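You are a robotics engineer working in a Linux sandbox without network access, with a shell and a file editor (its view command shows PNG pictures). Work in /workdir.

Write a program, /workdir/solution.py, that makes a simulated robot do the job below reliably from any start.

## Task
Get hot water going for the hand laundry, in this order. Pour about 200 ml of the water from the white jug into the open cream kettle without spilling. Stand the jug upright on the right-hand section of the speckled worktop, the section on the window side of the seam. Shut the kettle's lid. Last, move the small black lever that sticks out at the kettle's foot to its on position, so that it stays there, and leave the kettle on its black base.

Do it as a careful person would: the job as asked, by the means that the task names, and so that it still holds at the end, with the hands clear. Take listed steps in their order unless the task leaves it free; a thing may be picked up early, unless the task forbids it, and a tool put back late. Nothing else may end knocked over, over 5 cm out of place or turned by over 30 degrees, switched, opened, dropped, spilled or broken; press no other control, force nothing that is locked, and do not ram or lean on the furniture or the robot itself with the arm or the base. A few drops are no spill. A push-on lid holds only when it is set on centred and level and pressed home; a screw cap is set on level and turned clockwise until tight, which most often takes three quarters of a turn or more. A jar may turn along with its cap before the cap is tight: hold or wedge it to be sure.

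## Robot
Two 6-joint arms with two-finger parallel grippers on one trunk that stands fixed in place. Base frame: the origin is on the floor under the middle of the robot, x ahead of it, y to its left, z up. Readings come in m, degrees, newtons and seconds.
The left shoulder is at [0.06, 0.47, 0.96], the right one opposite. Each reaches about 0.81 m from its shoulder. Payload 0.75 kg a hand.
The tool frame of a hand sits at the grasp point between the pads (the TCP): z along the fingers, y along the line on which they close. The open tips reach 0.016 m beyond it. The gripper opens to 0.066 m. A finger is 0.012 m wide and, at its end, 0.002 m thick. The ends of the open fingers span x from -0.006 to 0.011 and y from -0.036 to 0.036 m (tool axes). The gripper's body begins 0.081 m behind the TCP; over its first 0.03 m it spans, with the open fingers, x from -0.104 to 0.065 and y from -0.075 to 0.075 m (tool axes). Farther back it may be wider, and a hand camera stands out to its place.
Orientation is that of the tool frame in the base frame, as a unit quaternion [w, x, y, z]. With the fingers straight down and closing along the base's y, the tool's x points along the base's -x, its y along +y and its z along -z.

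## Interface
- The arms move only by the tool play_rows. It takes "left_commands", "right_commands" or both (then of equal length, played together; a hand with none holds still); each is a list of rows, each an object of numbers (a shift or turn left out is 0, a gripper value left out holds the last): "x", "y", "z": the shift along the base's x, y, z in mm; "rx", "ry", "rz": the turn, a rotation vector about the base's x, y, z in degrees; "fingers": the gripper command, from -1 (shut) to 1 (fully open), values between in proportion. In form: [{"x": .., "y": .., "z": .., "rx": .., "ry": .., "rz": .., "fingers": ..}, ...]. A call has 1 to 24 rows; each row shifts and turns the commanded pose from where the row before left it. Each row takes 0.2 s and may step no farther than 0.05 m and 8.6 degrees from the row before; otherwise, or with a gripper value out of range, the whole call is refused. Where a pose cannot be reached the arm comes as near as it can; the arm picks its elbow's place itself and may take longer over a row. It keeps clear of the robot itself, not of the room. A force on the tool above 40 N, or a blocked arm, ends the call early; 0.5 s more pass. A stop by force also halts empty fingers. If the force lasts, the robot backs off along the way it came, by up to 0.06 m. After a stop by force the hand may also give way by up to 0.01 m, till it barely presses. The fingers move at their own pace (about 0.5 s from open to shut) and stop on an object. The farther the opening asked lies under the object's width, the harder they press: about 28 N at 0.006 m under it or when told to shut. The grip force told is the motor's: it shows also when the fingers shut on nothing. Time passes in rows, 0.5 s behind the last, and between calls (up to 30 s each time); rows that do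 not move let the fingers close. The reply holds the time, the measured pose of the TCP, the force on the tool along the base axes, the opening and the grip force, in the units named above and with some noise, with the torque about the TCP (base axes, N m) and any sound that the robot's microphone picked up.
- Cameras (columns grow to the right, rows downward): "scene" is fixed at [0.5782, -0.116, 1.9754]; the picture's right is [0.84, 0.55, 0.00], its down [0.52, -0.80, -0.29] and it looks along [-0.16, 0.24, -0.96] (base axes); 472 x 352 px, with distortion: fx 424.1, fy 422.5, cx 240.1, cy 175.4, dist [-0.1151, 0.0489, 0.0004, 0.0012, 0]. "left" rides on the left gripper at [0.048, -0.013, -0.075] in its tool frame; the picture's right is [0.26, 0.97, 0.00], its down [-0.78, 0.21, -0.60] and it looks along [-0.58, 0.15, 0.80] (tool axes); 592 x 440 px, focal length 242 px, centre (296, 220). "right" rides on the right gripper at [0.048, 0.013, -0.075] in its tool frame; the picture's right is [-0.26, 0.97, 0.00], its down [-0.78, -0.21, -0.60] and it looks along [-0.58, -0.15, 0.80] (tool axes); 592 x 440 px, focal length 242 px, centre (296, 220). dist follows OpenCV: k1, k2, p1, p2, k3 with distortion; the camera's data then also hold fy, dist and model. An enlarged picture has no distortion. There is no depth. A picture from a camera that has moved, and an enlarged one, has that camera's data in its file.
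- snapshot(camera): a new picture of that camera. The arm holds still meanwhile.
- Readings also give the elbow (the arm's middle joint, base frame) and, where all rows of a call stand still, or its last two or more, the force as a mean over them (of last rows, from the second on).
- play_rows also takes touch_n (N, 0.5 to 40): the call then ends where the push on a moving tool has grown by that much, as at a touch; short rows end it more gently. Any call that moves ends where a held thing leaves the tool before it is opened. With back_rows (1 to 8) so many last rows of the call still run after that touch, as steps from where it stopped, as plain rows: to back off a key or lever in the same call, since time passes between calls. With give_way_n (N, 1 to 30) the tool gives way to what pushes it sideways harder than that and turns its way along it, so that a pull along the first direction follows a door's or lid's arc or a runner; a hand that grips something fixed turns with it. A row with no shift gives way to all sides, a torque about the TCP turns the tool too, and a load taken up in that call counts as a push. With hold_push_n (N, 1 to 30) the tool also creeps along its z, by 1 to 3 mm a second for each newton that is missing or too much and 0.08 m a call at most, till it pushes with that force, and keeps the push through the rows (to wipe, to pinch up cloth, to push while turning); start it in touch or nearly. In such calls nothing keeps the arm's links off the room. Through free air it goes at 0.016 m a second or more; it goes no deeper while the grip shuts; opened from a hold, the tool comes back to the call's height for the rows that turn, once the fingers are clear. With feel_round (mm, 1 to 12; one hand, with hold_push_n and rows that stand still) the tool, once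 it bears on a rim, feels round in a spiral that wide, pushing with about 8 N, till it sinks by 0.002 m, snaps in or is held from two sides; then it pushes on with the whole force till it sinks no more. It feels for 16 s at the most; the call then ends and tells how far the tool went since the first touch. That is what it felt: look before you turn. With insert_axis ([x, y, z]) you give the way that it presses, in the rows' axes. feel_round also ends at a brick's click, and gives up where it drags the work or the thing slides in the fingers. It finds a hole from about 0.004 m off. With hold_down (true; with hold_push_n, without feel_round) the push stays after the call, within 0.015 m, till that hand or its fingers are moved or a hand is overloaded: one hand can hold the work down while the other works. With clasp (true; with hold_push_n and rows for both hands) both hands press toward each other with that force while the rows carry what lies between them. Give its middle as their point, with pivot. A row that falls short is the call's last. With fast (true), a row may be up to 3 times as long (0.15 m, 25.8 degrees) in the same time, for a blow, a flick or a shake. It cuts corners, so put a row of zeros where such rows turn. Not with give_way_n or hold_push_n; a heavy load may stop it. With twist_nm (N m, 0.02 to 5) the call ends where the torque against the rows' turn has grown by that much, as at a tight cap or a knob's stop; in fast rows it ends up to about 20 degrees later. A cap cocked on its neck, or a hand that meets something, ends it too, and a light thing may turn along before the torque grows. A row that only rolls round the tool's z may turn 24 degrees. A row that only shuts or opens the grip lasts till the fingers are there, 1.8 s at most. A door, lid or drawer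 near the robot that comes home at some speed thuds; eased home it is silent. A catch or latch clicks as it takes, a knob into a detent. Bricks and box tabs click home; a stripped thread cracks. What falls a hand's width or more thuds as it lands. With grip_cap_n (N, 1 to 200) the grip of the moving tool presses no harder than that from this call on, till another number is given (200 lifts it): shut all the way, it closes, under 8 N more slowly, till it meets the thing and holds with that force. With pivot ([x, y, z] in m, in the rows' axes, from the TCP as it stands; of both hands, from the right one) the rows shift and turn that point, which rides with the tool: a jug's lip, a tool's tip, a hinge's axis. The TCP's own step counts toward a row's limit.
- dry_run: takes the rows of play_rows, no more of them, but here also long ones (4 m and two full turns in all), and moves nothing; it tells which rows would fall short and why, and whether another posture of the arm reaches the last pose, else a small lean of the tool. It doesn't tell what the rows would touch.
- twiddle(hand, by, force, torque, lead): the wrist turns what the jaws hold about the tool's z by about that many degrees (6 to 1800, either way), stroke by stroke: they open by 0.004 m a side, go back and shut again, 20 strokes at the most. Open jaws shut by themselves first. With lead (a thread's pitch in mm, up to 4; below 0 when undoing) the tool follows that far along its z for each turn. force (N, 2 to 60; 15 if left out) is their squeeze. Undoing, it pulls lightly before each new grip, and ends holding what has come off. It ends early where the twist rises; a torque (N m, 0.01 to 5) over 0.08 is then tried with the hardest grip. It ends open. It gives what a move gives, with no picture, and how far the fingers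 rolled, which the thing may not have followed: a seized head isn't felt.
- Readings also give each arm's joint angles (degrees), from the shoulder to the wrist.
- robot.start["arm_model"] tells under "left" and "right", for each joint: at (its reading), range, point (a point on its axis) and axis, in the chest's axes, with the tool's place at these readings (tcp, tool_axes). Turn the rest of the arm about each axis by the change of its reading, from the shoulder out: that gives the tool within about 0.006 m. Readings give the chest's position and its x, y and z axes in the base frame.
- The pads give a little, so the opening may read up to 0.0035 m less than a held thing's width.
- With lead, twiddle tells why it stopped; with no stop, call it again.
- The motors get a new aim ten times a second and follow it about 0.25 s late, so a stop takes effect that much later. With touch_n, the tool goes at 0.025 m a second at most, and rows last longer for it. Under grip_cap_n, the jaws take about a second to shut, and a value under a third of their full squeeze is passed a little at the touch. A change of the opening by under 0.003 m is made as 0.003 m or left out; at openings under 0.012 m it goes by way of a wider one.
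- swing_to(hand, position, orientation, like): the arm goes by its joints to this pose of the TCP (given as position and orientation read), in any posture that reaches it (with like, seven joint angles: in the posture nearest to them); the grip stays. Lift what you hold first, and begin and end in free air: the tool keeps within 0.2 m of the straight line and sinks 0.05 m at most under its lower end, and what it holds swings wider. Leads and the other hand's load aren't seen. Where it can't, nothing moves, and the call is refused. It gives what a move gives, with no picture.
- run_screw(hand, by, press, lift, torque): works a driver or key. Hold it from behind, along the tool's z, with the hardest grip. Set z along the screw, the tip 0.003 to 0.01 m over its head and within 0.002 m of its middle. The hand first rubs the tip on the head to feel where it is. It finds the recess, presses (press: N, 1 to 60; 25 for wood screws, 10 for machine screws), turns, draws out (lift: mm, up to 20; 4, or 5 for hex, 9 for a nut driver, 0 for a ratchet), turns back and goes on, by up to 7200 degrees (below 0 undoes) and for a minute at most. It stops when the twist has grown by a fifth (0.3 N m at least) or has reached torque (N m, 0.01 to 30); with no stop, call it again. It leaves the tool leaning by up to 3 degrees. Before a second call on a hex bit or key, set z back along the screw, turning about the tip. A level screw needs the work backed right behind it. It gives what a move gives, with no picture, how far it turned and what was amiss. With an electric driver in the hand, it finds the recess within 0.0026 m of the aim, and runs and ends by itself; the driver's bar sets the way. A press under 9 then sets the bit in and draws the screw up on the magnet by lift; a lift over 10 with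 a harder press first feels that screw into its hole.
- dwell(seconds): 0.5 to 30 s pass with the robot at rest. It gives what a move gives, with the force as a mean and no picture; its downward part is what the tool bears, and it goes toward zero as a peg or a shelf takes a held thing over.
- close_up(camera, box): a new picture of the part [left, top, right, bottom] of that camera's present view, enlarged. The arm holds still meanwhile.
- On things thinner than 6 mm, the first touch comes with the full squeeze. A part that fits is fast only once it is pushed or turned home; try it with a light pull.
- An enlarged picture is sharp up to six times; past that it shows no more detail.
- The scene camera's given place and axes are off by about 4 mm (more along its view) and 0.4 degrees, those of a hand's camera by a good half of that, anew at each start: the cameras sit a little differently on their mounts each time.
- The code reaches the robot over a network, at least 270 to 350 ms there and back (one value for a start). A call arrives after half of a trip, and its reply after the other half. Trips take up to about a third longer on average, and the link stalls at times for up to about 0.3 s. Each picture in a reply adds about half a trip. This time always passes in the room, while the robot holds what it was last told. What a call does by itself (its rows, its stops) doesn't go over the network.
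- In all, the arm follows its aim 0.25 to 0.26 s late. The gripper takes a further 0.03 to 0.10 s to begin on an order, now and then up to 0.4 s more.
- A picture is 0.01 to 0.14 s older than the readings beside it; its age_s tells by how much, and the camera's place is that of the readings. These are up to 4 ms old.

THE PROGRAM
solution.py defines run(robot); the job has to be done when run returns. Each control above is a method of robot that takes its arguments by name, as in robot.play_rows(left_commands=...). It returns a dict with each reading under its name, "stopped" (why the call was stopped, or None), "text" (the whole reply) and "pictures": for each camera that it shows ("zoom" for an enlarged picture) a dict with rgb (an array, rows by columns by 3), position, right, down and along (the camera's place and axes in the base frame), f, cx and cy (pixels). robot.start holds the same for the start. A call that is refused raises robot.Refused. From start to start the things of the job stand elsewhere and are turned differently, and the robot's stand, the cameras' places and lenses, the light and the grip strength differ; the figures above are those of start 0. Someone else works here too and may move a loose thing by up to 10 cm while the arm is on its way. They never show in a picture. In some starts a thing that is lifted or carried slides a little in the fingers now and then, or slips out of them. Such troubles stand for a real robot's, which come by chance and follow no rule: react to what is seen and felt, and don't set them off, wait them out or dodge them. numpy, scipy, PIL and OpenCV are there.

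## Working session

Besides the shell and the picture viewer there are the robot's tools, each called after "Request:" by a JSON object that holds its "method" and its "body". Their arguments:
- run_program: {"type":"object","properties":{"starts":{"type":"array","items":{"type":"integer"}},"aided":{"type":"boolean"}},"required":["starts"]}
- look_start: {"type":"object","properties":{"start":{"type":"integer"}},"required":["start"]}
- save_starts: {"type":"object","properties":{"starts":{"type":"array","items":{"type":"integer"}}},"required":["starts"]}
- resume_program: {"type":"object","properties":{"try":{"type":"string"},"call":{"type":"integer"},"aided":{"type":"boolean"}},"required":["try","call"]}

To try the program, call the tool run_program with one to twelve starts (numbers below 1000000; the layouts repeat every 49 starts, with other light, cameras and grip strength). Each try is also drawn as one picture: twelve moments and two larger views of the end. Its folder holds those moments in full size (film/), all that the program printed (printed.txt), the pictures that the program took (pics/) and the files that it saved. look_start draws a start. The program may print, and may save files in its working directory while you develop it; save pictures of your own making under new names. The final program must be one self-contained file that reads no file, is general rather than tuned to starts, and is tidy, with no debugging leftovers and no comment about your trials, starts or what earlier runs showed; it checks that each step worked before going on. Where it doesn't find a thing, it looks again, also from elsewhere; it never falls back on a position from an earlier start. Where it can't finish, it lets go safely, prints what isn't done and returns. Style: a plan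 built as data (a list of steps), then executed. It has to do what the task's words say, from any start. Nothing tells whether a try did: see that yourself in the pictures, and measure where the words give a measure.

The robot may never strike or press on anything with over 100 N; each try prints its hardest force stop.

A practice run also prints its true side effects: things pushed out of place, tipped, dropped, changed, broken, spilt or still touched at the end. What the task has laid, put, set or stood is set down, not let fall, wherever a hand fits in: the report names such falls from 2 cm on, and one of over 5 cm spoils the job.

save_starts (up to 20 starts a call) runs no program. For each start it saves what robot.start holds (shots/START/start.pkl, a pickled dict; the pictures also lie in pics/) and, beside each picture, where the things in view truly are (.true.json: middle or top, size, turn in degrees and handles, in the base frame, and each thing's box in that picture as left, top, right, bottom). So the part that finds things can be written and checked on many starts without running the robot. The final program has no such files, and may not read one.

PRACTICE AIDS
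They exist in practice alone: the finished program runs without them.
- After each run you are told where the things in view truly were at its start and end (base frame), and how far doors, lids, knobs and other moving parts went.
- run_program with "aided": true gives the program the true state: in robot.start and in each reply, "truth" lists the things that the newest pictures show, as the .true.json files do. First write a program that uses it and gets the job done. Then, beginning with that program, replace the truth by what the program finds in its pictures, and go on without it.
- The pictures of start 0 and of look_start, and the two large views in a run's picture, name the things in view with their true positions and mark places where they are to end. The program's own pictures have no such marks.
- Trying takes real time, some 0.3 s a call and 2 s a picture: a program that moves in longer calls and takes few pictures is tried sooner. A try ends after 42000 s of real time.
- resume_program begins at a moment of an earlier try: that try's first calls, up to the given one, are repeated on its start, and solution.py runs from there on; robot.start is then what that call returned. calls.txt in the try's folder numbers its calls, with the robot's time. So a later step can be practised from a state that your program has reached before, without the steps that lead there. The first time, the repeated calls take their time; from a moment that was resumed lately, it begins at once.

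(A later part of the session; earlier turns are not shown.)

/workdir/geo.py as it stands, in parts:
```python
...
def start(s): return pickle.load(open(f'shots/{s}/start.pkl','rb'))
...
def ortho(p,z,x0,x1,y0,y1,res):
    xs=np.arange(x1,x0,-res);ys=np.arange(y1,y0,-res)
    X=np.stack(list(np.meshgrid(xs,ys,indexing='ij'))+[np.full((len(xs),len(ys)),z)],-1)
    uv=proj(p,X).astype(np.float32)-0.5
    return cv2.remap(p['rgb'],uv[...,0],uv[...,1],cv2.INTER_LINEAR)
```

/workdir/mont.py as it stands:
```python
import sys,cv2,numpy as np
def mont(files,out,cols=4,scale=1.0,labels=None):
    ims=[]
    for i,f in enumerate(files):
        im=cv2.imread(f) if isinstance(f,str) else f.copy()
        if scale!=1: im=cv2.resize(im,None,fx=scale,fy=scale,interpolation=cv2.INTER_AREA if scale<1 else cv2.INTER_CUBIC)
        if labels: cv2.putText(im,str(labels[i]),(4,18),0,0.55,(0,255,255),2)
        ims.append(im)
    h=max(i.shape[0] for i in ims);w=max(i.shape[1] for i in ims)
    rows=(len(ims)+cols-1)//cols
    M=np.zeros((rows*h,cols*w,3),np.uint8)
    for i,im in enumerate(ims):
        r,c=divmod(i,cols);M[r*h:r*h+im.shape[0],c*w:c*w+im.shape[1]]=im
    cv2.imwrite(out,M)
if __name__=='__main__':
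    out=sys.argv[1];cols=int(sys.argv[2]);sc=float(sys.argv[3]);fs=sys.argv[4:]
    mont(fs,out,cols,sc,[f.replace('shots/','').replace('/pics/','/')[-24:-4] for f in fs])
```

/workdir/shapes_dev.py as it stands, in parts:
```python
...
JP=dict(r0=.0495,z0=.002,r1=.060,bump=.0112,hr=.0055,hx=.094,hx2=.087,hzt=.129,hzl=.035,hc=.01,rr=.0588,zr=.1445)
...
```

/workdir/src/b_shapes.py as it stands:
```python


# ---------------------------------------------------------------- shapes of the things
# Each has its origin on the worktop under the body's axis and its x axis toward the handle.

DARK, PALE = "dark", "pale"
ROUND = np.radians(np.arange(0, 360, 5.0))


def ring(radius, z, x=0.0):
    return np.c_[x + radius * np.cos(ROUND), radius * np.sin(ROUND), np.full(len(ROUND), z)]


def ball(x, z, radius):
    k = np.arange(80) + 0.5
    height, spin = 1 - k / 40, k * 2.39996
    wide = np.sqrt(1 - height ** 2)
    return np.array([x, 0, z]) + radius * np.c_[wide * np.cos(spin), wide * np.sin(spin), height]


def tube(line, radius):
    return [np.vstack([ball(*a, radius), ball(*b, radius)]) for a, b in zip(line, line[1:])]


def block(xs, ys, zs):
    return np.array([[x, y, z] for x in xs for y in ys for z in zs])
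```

View /workdir/v/a.png

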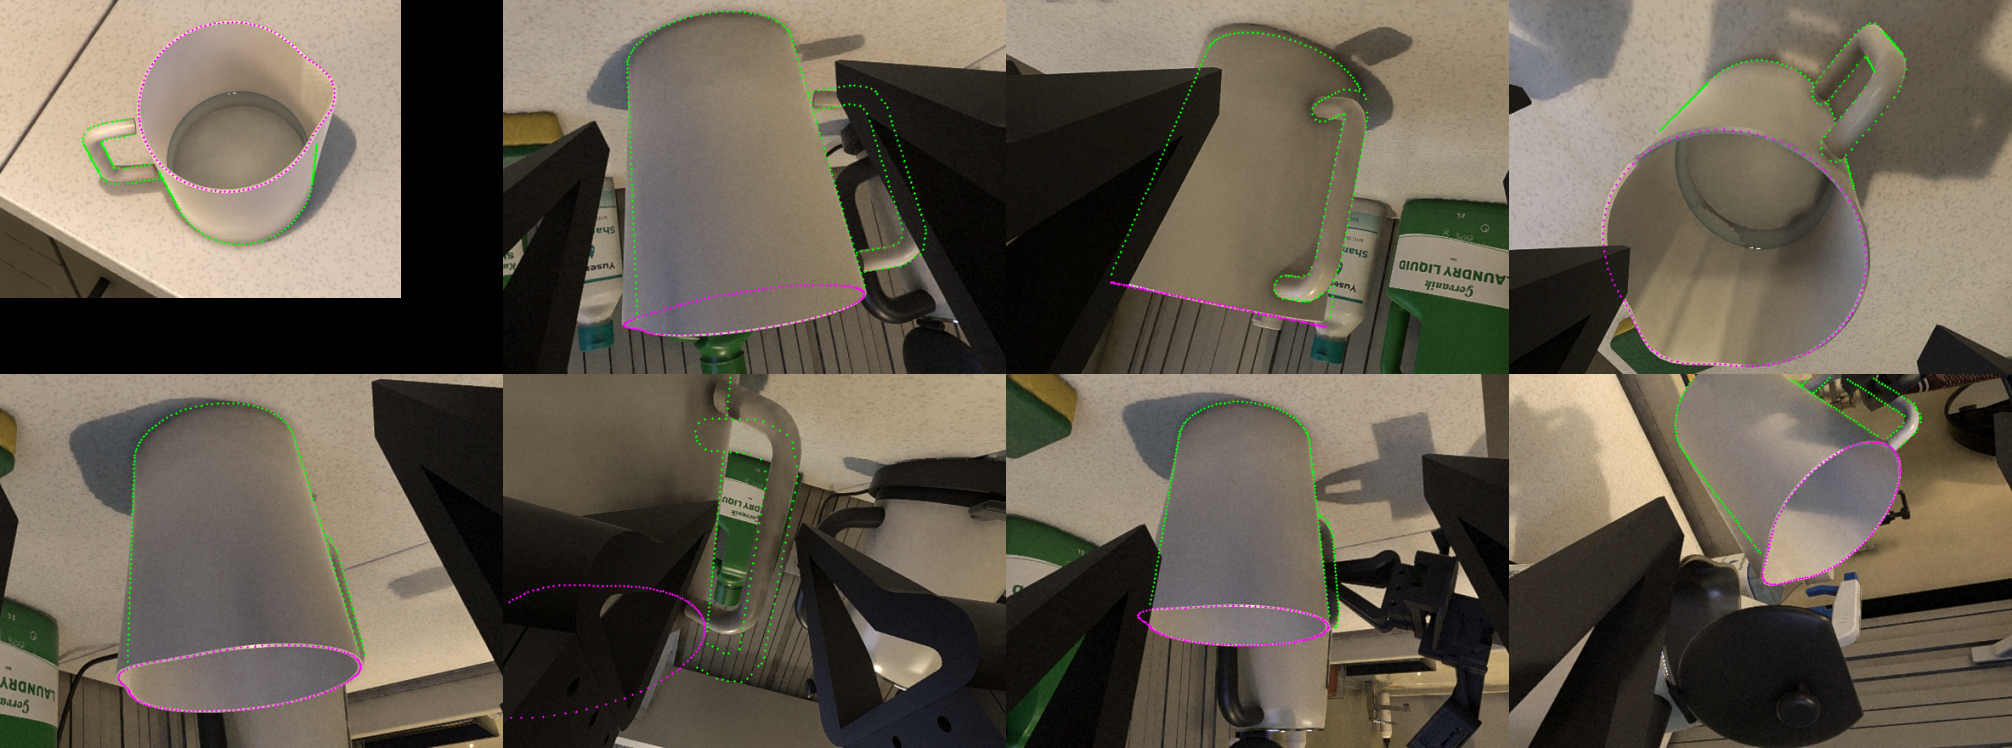

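```bash
cd /workdir; cat >> shapes_dev.py <<'E'
JP.update({'r0': 0.0505, 'z0': 0.0008, 'r1': 0.0601, 'bump': 0.0111, 'hr': 0.0054, 'hx': 0.0938, 'hx2': 0.0903, 'hzt': 0.1307, 'hzl': 0.0367, 'hc': 0.0122, 'rr': 0.0588, 'zr': 0.1445})
E
python3 - <<'E'
from geo import *
from mont import mont
ims=[];S=[0,3,5,7,9,11,20,25,26,30,33,37]
for s in S:
    p=start(s)['pictures']['scene']
    ims.append(ortho(p,0.77,0.15,0.85,-0.4,0.75,0.003)[...,::-1])
mont(ims,'v/a.png',4,1.0,S)
E
```

```text
(no output)
```

View /workdir/v/a.png

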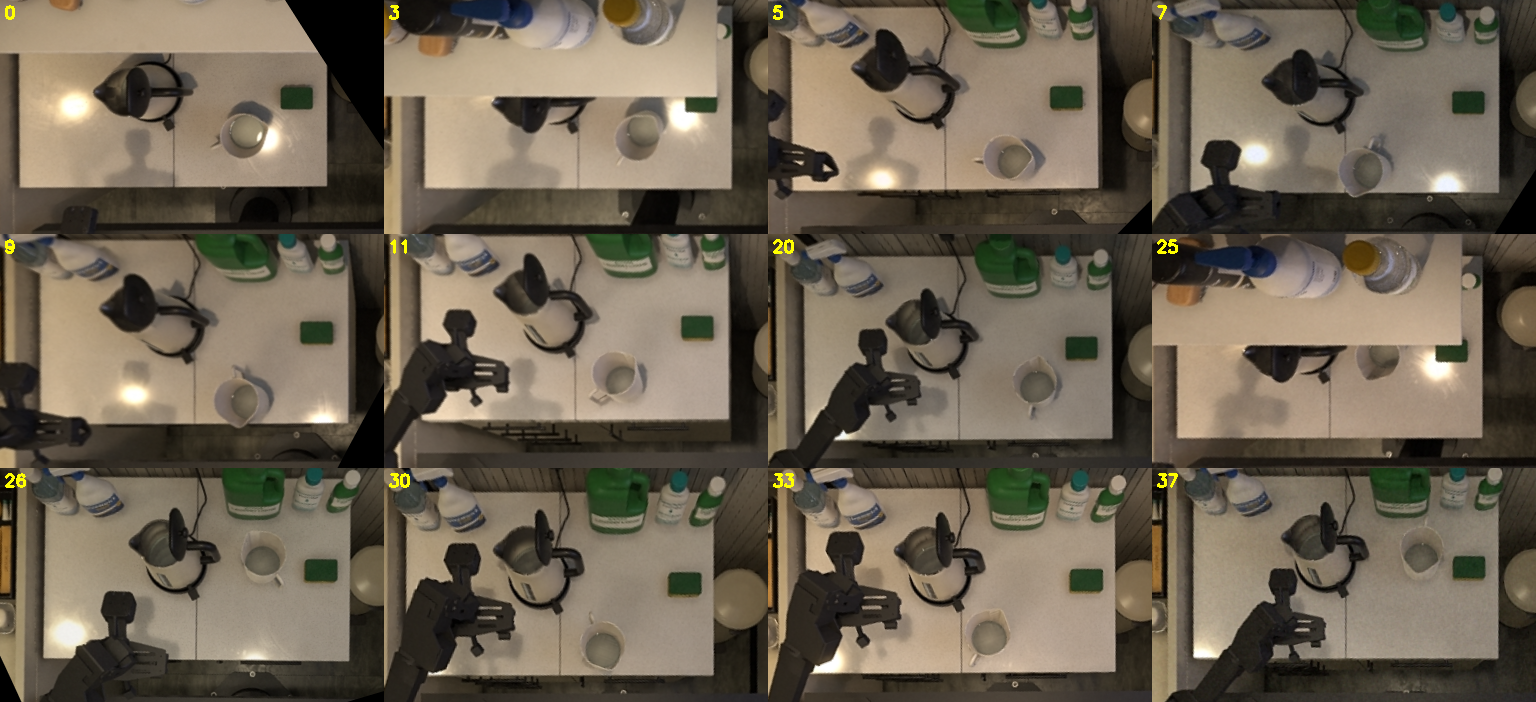

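```bash
cd /workdir; ls . src runs
```

```text
.:
calib.py
geo.py
jugfit.py
lib0.py
lib1.py
mont.py
pics
plan1.py
rimfit.py
runs
shapes_dev.py
shots
solution.py
src
start0
summ.py
t1.py
t2.py
t3.py
v

runs:
003_start0
004_start0
005_start1
005_start11
005_start17
005_start21
005_start26
005_start30
005_start32
005_start33
005_start37
005_start38
005_start5
005_start8
006_start0
007_start0

src:
a_geom.py
b_shapes.py
c_vision.py
```

```bash
cd /workdir; ls; cat src/a_geom.py src/b_shapes.py src/c_vision.py
```

```text
calib.py
geo.py
jugfit.py
lib0.py
lib1.py
mont.py
pics
plan1.py
rimfit.py
runs
shapes_dev.py
shots
solution.py
src
start0
summ.py
t1.py
t2.py
t3.py
v
import cv2
import numpy as np
from scipy.spatial.transform import Rotation

inv, norm = np.linalg.inv, np.linalg.norm
UP = np.array([0.0, 0.0, 1.0])


# ---------------------------------------------------------------- poses (4 x 4, metres and degrees)

def shift(x=0.0, y=0.0, z=0.0):
    pose = np.eye(4)
    pose[:3, 3] = x, y, z
    return pose


def turn(x=0.0, y=0.0, z=0.0):
    """The turn by a rotation vector."""
    pose = np.eye(4)
    pose[:3, :3] = cv2.Rodrigues(np.radians([x, y, z]).astype(float))[0]
    return pose


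def aim(azimuth, pitch, roll=0.0):
    """A tool whose fingers point along azimuth and down by pitch; at roll 0 they close level."""
    return turn(z=azimuth) @ turn(y=90 + pitch) @ turn(z=roll)


def apply(pose, points):
    return np.asarray(points, float) @ pose[:3, :3].T + pose[:3, 3]


def wrap(angle):
    return (angle + 180.0) % 360.0 - 180.0


def heading(vector):
    return float(np.degrees(np.arctan2(vector[1], vector[0])))


def lean(pose):
    return float(np.degrees(np.arccos(np.clip(pose[2, 2], -1, 1))))


def difference(start, end):
    """The shift and the rotation vector, in base axes, that lead from start to end."""
    spin = Rotation.from_matrix(end[:3, :3] @ start[:3, :3].T).as_rotvec(degrees=True)
    return np.r_[end[:3, 3] - start[:3, 3], spin]


def moved(pose, step):
    """The pose shifted, and turned about its own origin, by a step as difference() gives it."""
    result = turn(*step[3:]) @ pose
    result[:3, 3] = pose[:3, 3] + step[:3]
    return result


def levelled(pose):
    return shift(*pose[:3, 3]) @ turn(z=heading(pose[:3, 0]))


# ---------------------------------------------------------------- shapes of the things
# Each has its origin on the worktop under the body's axis and its x axis toward the handle.

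DARK, PALE = "dark", "pale"
ROUND = np.radians(np.arange(0, 360, 5.0))


def ring(radius, z, x=0.0):
    return np.c_[x + radius * np.cos(ROUND), radius * np.sin(ROUND), np.full(len(ROUND), z)]


def ball(x, z, radius):
    k = np.arange(80) + 0.5
    height, spin = 1 - k / 40, k * 2.39996
    wide = np.sqrt(1 - height ** 2)
    return np.array([x, 0, z]) + radius * np.c_[wide * np.cos(spin), wide * np.sin(spin), height]


def tube(line, radius):
    return [np.vstack([ball(*a, radius), ball(*b, radius)]) for a, b in zip(line, line[1:])]


def block(xs, ys, zs):
    return np.array([[x, y, z] for x in xs for y in ys for z in zs])


# ---------------------------------------------------------------- fitting a shape to the edges in a picture

BRIGHTER_OUTSIDE, DARKER_OUTSIDE, EITHER, RIDGE = range(4)


class View:
    """A picture with its camera."""

    def __init__(self, picture):
        self.rgb = np.ascontiguousarray(picture["rgb"])
        self.eye = np.array(picture["position"], float)
        self.axes = np.array([picture["right"], picture["down"], picture["along"]], float)
        self.focal = np.array([picture["f"], picture.get("fy", picture["f"])], float)
        self.centre = np.array([picture["cx"], picture["cy"]], float) - 0.5
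        self.dist = picture.get("dist")
        self.size = np.array(self.rgb.shape[1::-1])
        self.light = np.log(self.rgb.astype(np.float32).mean(2) + 12)
        self.maps = {}

    def project(self, points):
        local = (np.asarray(points, float) - self.eye) @ self.axes.T
        flat = local[..., :2] / np.maximum(local[..., 2:], 1e-3)
        if self.dist is not None:
            r2 = np.minimum((flat ** 2).sum(-1, keepdims=True), 1.0)
            flat = flat * (1 + self.dist[0] * r2 + self.dist[1] * r2 ** 2)
        return flat * self.focal + self.centre

    def holds(self, pixels, margin=0):
        return np.all((pixels >= margin) & (pixels < self.size - 1 - margin), axis=-1)

    def scale(self, point):
        """Pixels per metre at a point."""
        return self.focal[0] / max((point - self.eye) @ self.axes[2], 0.02)

    def edge_maps(self, shrink):
        """For each kind of edge and each of 16 directions, how much each pixel looks like it."""
        if shrink not in self.maps:
            small = cv2.resize(self.light, None, fx=1 / shrink, fy=1 / shrink, interpolation=cv2.INTER_AREA)
            small = cv2.GaussianBlur(small, (0, 0), 0.7)
            gx, gy = (cv2.Sobel(small, -1, dx, 1 - dx) / 8 for dx in (1, 0))
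            xx, xy, yy = (cv2.Sobel(small, -1, dx, 2 - dx) / 4 for dx in (2, 1, 0))
            maps = np.zeros((4, 16) + small.shape, np.float32)
            for k in range(16):
                c, s = np.cos(k * np.pi / 8), np.sin(k * np.pi / 8)
                across, along = c * gx + s * gy, np.abs(c * gy - s * gx)
                crest = -(c * c * xx + 2 * c * s * xy + s * s * yy) - np.abs(s * s * xx - 2 * c * s * xy + c * c * yy)
                for kind, (value, half) in enumerate([(across - along, 0.08), (-across - along, 0.08),
                                                      (np.abs(across) - along, 0.03), (crest, 0.03)]):
                    value = np.maximum(value, 0)
                    maps[kind, k] = cv2.GaussianBlur(cv2.dilate(value / (value + half), np.ones((2, 2))), (0, 0), 0.6)
            self.maps[shrink] = maps
        return self.maps[shrink]


def read(image, pixels):
    pixels = np.asarray(pixels, np.float32)
    return cv2.remap(image, pixels[..., 0], pixels[..., 1], cv2.INTER_LINEAR, borderMode=cv2.BORDER_REPLICATE)


def outline(view, shape, pose, spacing):
    """The edges that a shape shows: their points (in its frame), normals in the picture, kinds and parts."""
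    eye = apply(inv(pose), view.eye)
    pieces, ridge = shape(eye)
    labels = np.zeros(view.size[::-1], np.uint8)
    loops = []
    for number, (part, tone, points) in enumerate(pieces, 1):
        pixels = view.project(apply(pose, points))
        hull = cv2.convexHull(pixels.astype(np.float32), returnPoints=False)[:, 0]
        cv2.fillConvexPoly(labels, np.clip(pixels[hull] * 4, -1e6, 1e6).round().astype(np.int32), number, shift=2)
        loops.append(points[hull])
    parts = np.array(["room"] + [piece[0] for piece in pieces])
    dark = np.array([False] + [piece[1] == DARK for piece in pieces])
    found = []
    for number, loop in enumerate(loops + ([] if ridge is None else [ridge]), 1):
        loop = np.vstack([loop, loop[:1]])
        run = np.r_[0, np.cumsum(norm(np.diff(loop, axis=0), axis=1))]
        marks = np.arange(spacing / 2, run[-1], spacing)
        before, points, after = (np.stack([np.interp(marks + d, run, c, period=run[-1]) for c in loop.T], 1)
                                 for d in (-0.001, 0, 0.001))
        pixels = view.project(apply(pose, points))
        along = view.project(apply(pose, after)) - view.project(apply(pose, before))
        normals = np.c_[along[:, 1], -along[:, 0]] / (norm(along, axis=1, keepdims=True) + 1e-9)
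        keep = view.holds(pixels, 4)
        points, pixels, normals = points[keep], pixels[keep], normals[keep]
        inside, outside = (labels[tuple((pixels + d * normals).round().astype(int).T[::-1])] for d in (-2, 2))
        if number > len(pieces):
            keep = (parts[inside] == "mouth") | (parts[outside] == "mouth") | (pieces[-1][0] == "mouth")
            keep &= (parts[inside] != "handle") & (parts[outside] != "handle") | (eye[2] > ridge[0, 2])
            kinds, part = np.full(len(points), RIDGE), "rim"
        else:
            keep = (inside == number) & (outside < number) & (parts[outside] != parts[number])
            keep &= ~(dark[number] & dark[outside]) & (pieces[number - 1][1] is not None)
            kinds = np.where(dark[number], BRIGHTER_OUTSIDE, np.where(dark[outside], DARKER_OUTSIDE, EITHER))
            part = parts[number]
        found.append((points[keep], normals[keep], kinds[keep], np.full(keep.sum(), part)))
    return [np.concatenate(column) for column in zip(*found)]


def sweep(view, shape, pose, reach, grain):
    """Slides the shape's outline over the picture; gives the best score and the pose that goes with it."""
    points, normals, kinds, _ = outline(view, shape, pose, 4 * grain)
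    if len(points) < 20:
        return 0.0, pose
    middle = apply(pose, points.mean(0))
    scale = view.scale(middle)
    shrink = max(1.0, 2 ** (round(2 * np.log2(scale * grain)) / 2))
    maps = view.edge_maps(shrink)
    n = int(reach * scale / shrink) + 1
    total = np.zeros((2 * n + 1, 2 * n + 1), np.float32)
    cells = ((view.project(apply(pose, points)) + 0.5) / shrink).astype(int)
    directions = np.round(np.arctan2(normals[:, 1], normals[:, 0]) * 8 / np.pi).astype(int) % 16
    for (u, v), kind, k in zip(cells, kinds, directions):
        patch = maps[kind, k, max(v - n, 0):v + n + 1, max(u - n, 0):u + n + 1]
        top, left = max(n - v, 0), max(n - u, 0)
        total[top:top + patch.shape[0], left:left + patch.shape[1]] += patch
    v, u = np.unravel_index(total.argmax(), total.shape)
    slide = np.array([u - n, v - n]) * shrink / scale @ view.axes[:2]
    return float(total.max()) / len(points), shift(*slide) @ pose


def nearest_edges(view, pixels, normals, kinds, width, ridge_px):
    """Along each normal, the offset of the likeliest edge within width, and how clear that edge is."""
    step = max(0.5, width / 12)
    offsets = np.arange(-20, 21) * step
    tangents = normals[:, ::-1] * [-1, 1]

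    def profile(extra):
        line = pixels[:, None] + (offsets + extra[:, None])[..., None] * normals[:, None]
        return sum(read(view.light, line + k * tangents[:, None]) for k in (-3, -1.5, 0, 1.5, 3)) / 5

    gap = np.where(kinds == RIDGE, np.maximum(ridge_px, 1.3), max(1.0, step))
    before, middle, after = profile(-gap), profile(0 * gap), profile(gap)
    rise = after - before
    crest = middle - (before + after) / 2 - 0.25 * np.abs(rise)
    value = np.choose(kinds[:, None], [rise / 0.2, -rise / 0.2, np.abs(rise) / 0.08, crest / 0.04])
    value = np.maximum(value, 0)
    peak = (value >= np.roll(value, 1, 1)) & (value > np.roll(value, -1, 1)) & (np.abs(offsets) <= width)
    clear = peak * value / (value + 1)
    best = np.clip((clear * np.exp(-0.5 * (offsets / (0.7 * width)) ** 2)).argmax(1), 1, len(offsets) - 2)
    rows = np.arange(len(best))
    low, top, high = (value[rows, best + k] for k in (-1, 0, 1))
    between = np.clip(0.5 * (high - low) / np.maximum(2 * top - low - high, 1e-6), -0.5, 0.5)
    return offsets[best] + between * step, clear[rows, best]


def fit(views, shape, pose, spread, prior=None, widths=(0.008, 0.005, 0.003, 0.002, 0.0015, 0.0015)):
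    """Draws a pose onto the edges in the views. spread: how far it may lie from prior (m, degrees).
    Gives the pose and, for each part, the share of its outline that met a clear edge."""
    prior = pose if prior is None else prior
    nudges = np.diag([1e-4] * 3 + [0.05] * 3)
    for width in widths:
        slopes, offsets, weights, names, noise = [], [], [], [], []
        for view in views:
            points, normals, kinds, parts = outline(view, shape, pose, 0.003)
            if len(points) == 0:
                continue
            world = apply(pose, points)
            pixels = view.project(world)
            scales = view.focal[0] / np.maximum((world - view.eye) @ view.axes[2], 0.02)
            scale = np.median(scales)
            offset, clear = nearest_edges(view, pixels, normals, kinds, max(2.0, width * scale), 0.002 * scales)
            slopes.append(np.stack([((view.project(apply(moved(pose, d), points)) - pixels) * normals).sum(1) / d.sum()
                                    for d in nudges], 1))
            offsets.append(offset), weights.append(clear), names.append(parts)
            noise.append(np.full(len(offset), max(0.6, 0.25 * width * scale)))
        if not slopes:
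            return pose, {"all": 0.0}
        slopes, offsets, weights, names, noise = map(np.concatenate, (slopes, offsets, weights, names, noise))
        step, stiffness = np.zeros(6), 1 / np.square(spread)
        for _ in range(6):
            miss = (offsets - slopes @ step) / noise
            weight = 0.2 * weights ** 2 / noise ** 2 / (1 + (miss / 1.5) ** 2) ** 2
            step = np.linalg.solve(slopes.T * weight @ slopes + np.diag(stiffness),
                                   slopes.T * weight @ offsets + stiffness * difference(pose, prior))
        pose = moved(pose, step)
    met = (np.abs(miss) < 2) & (weights > 0.4)
    return pose, {"all": float(met.mean()), **{str(n): float(met[names == n].mean()) for n in np.unique(names)}}
```

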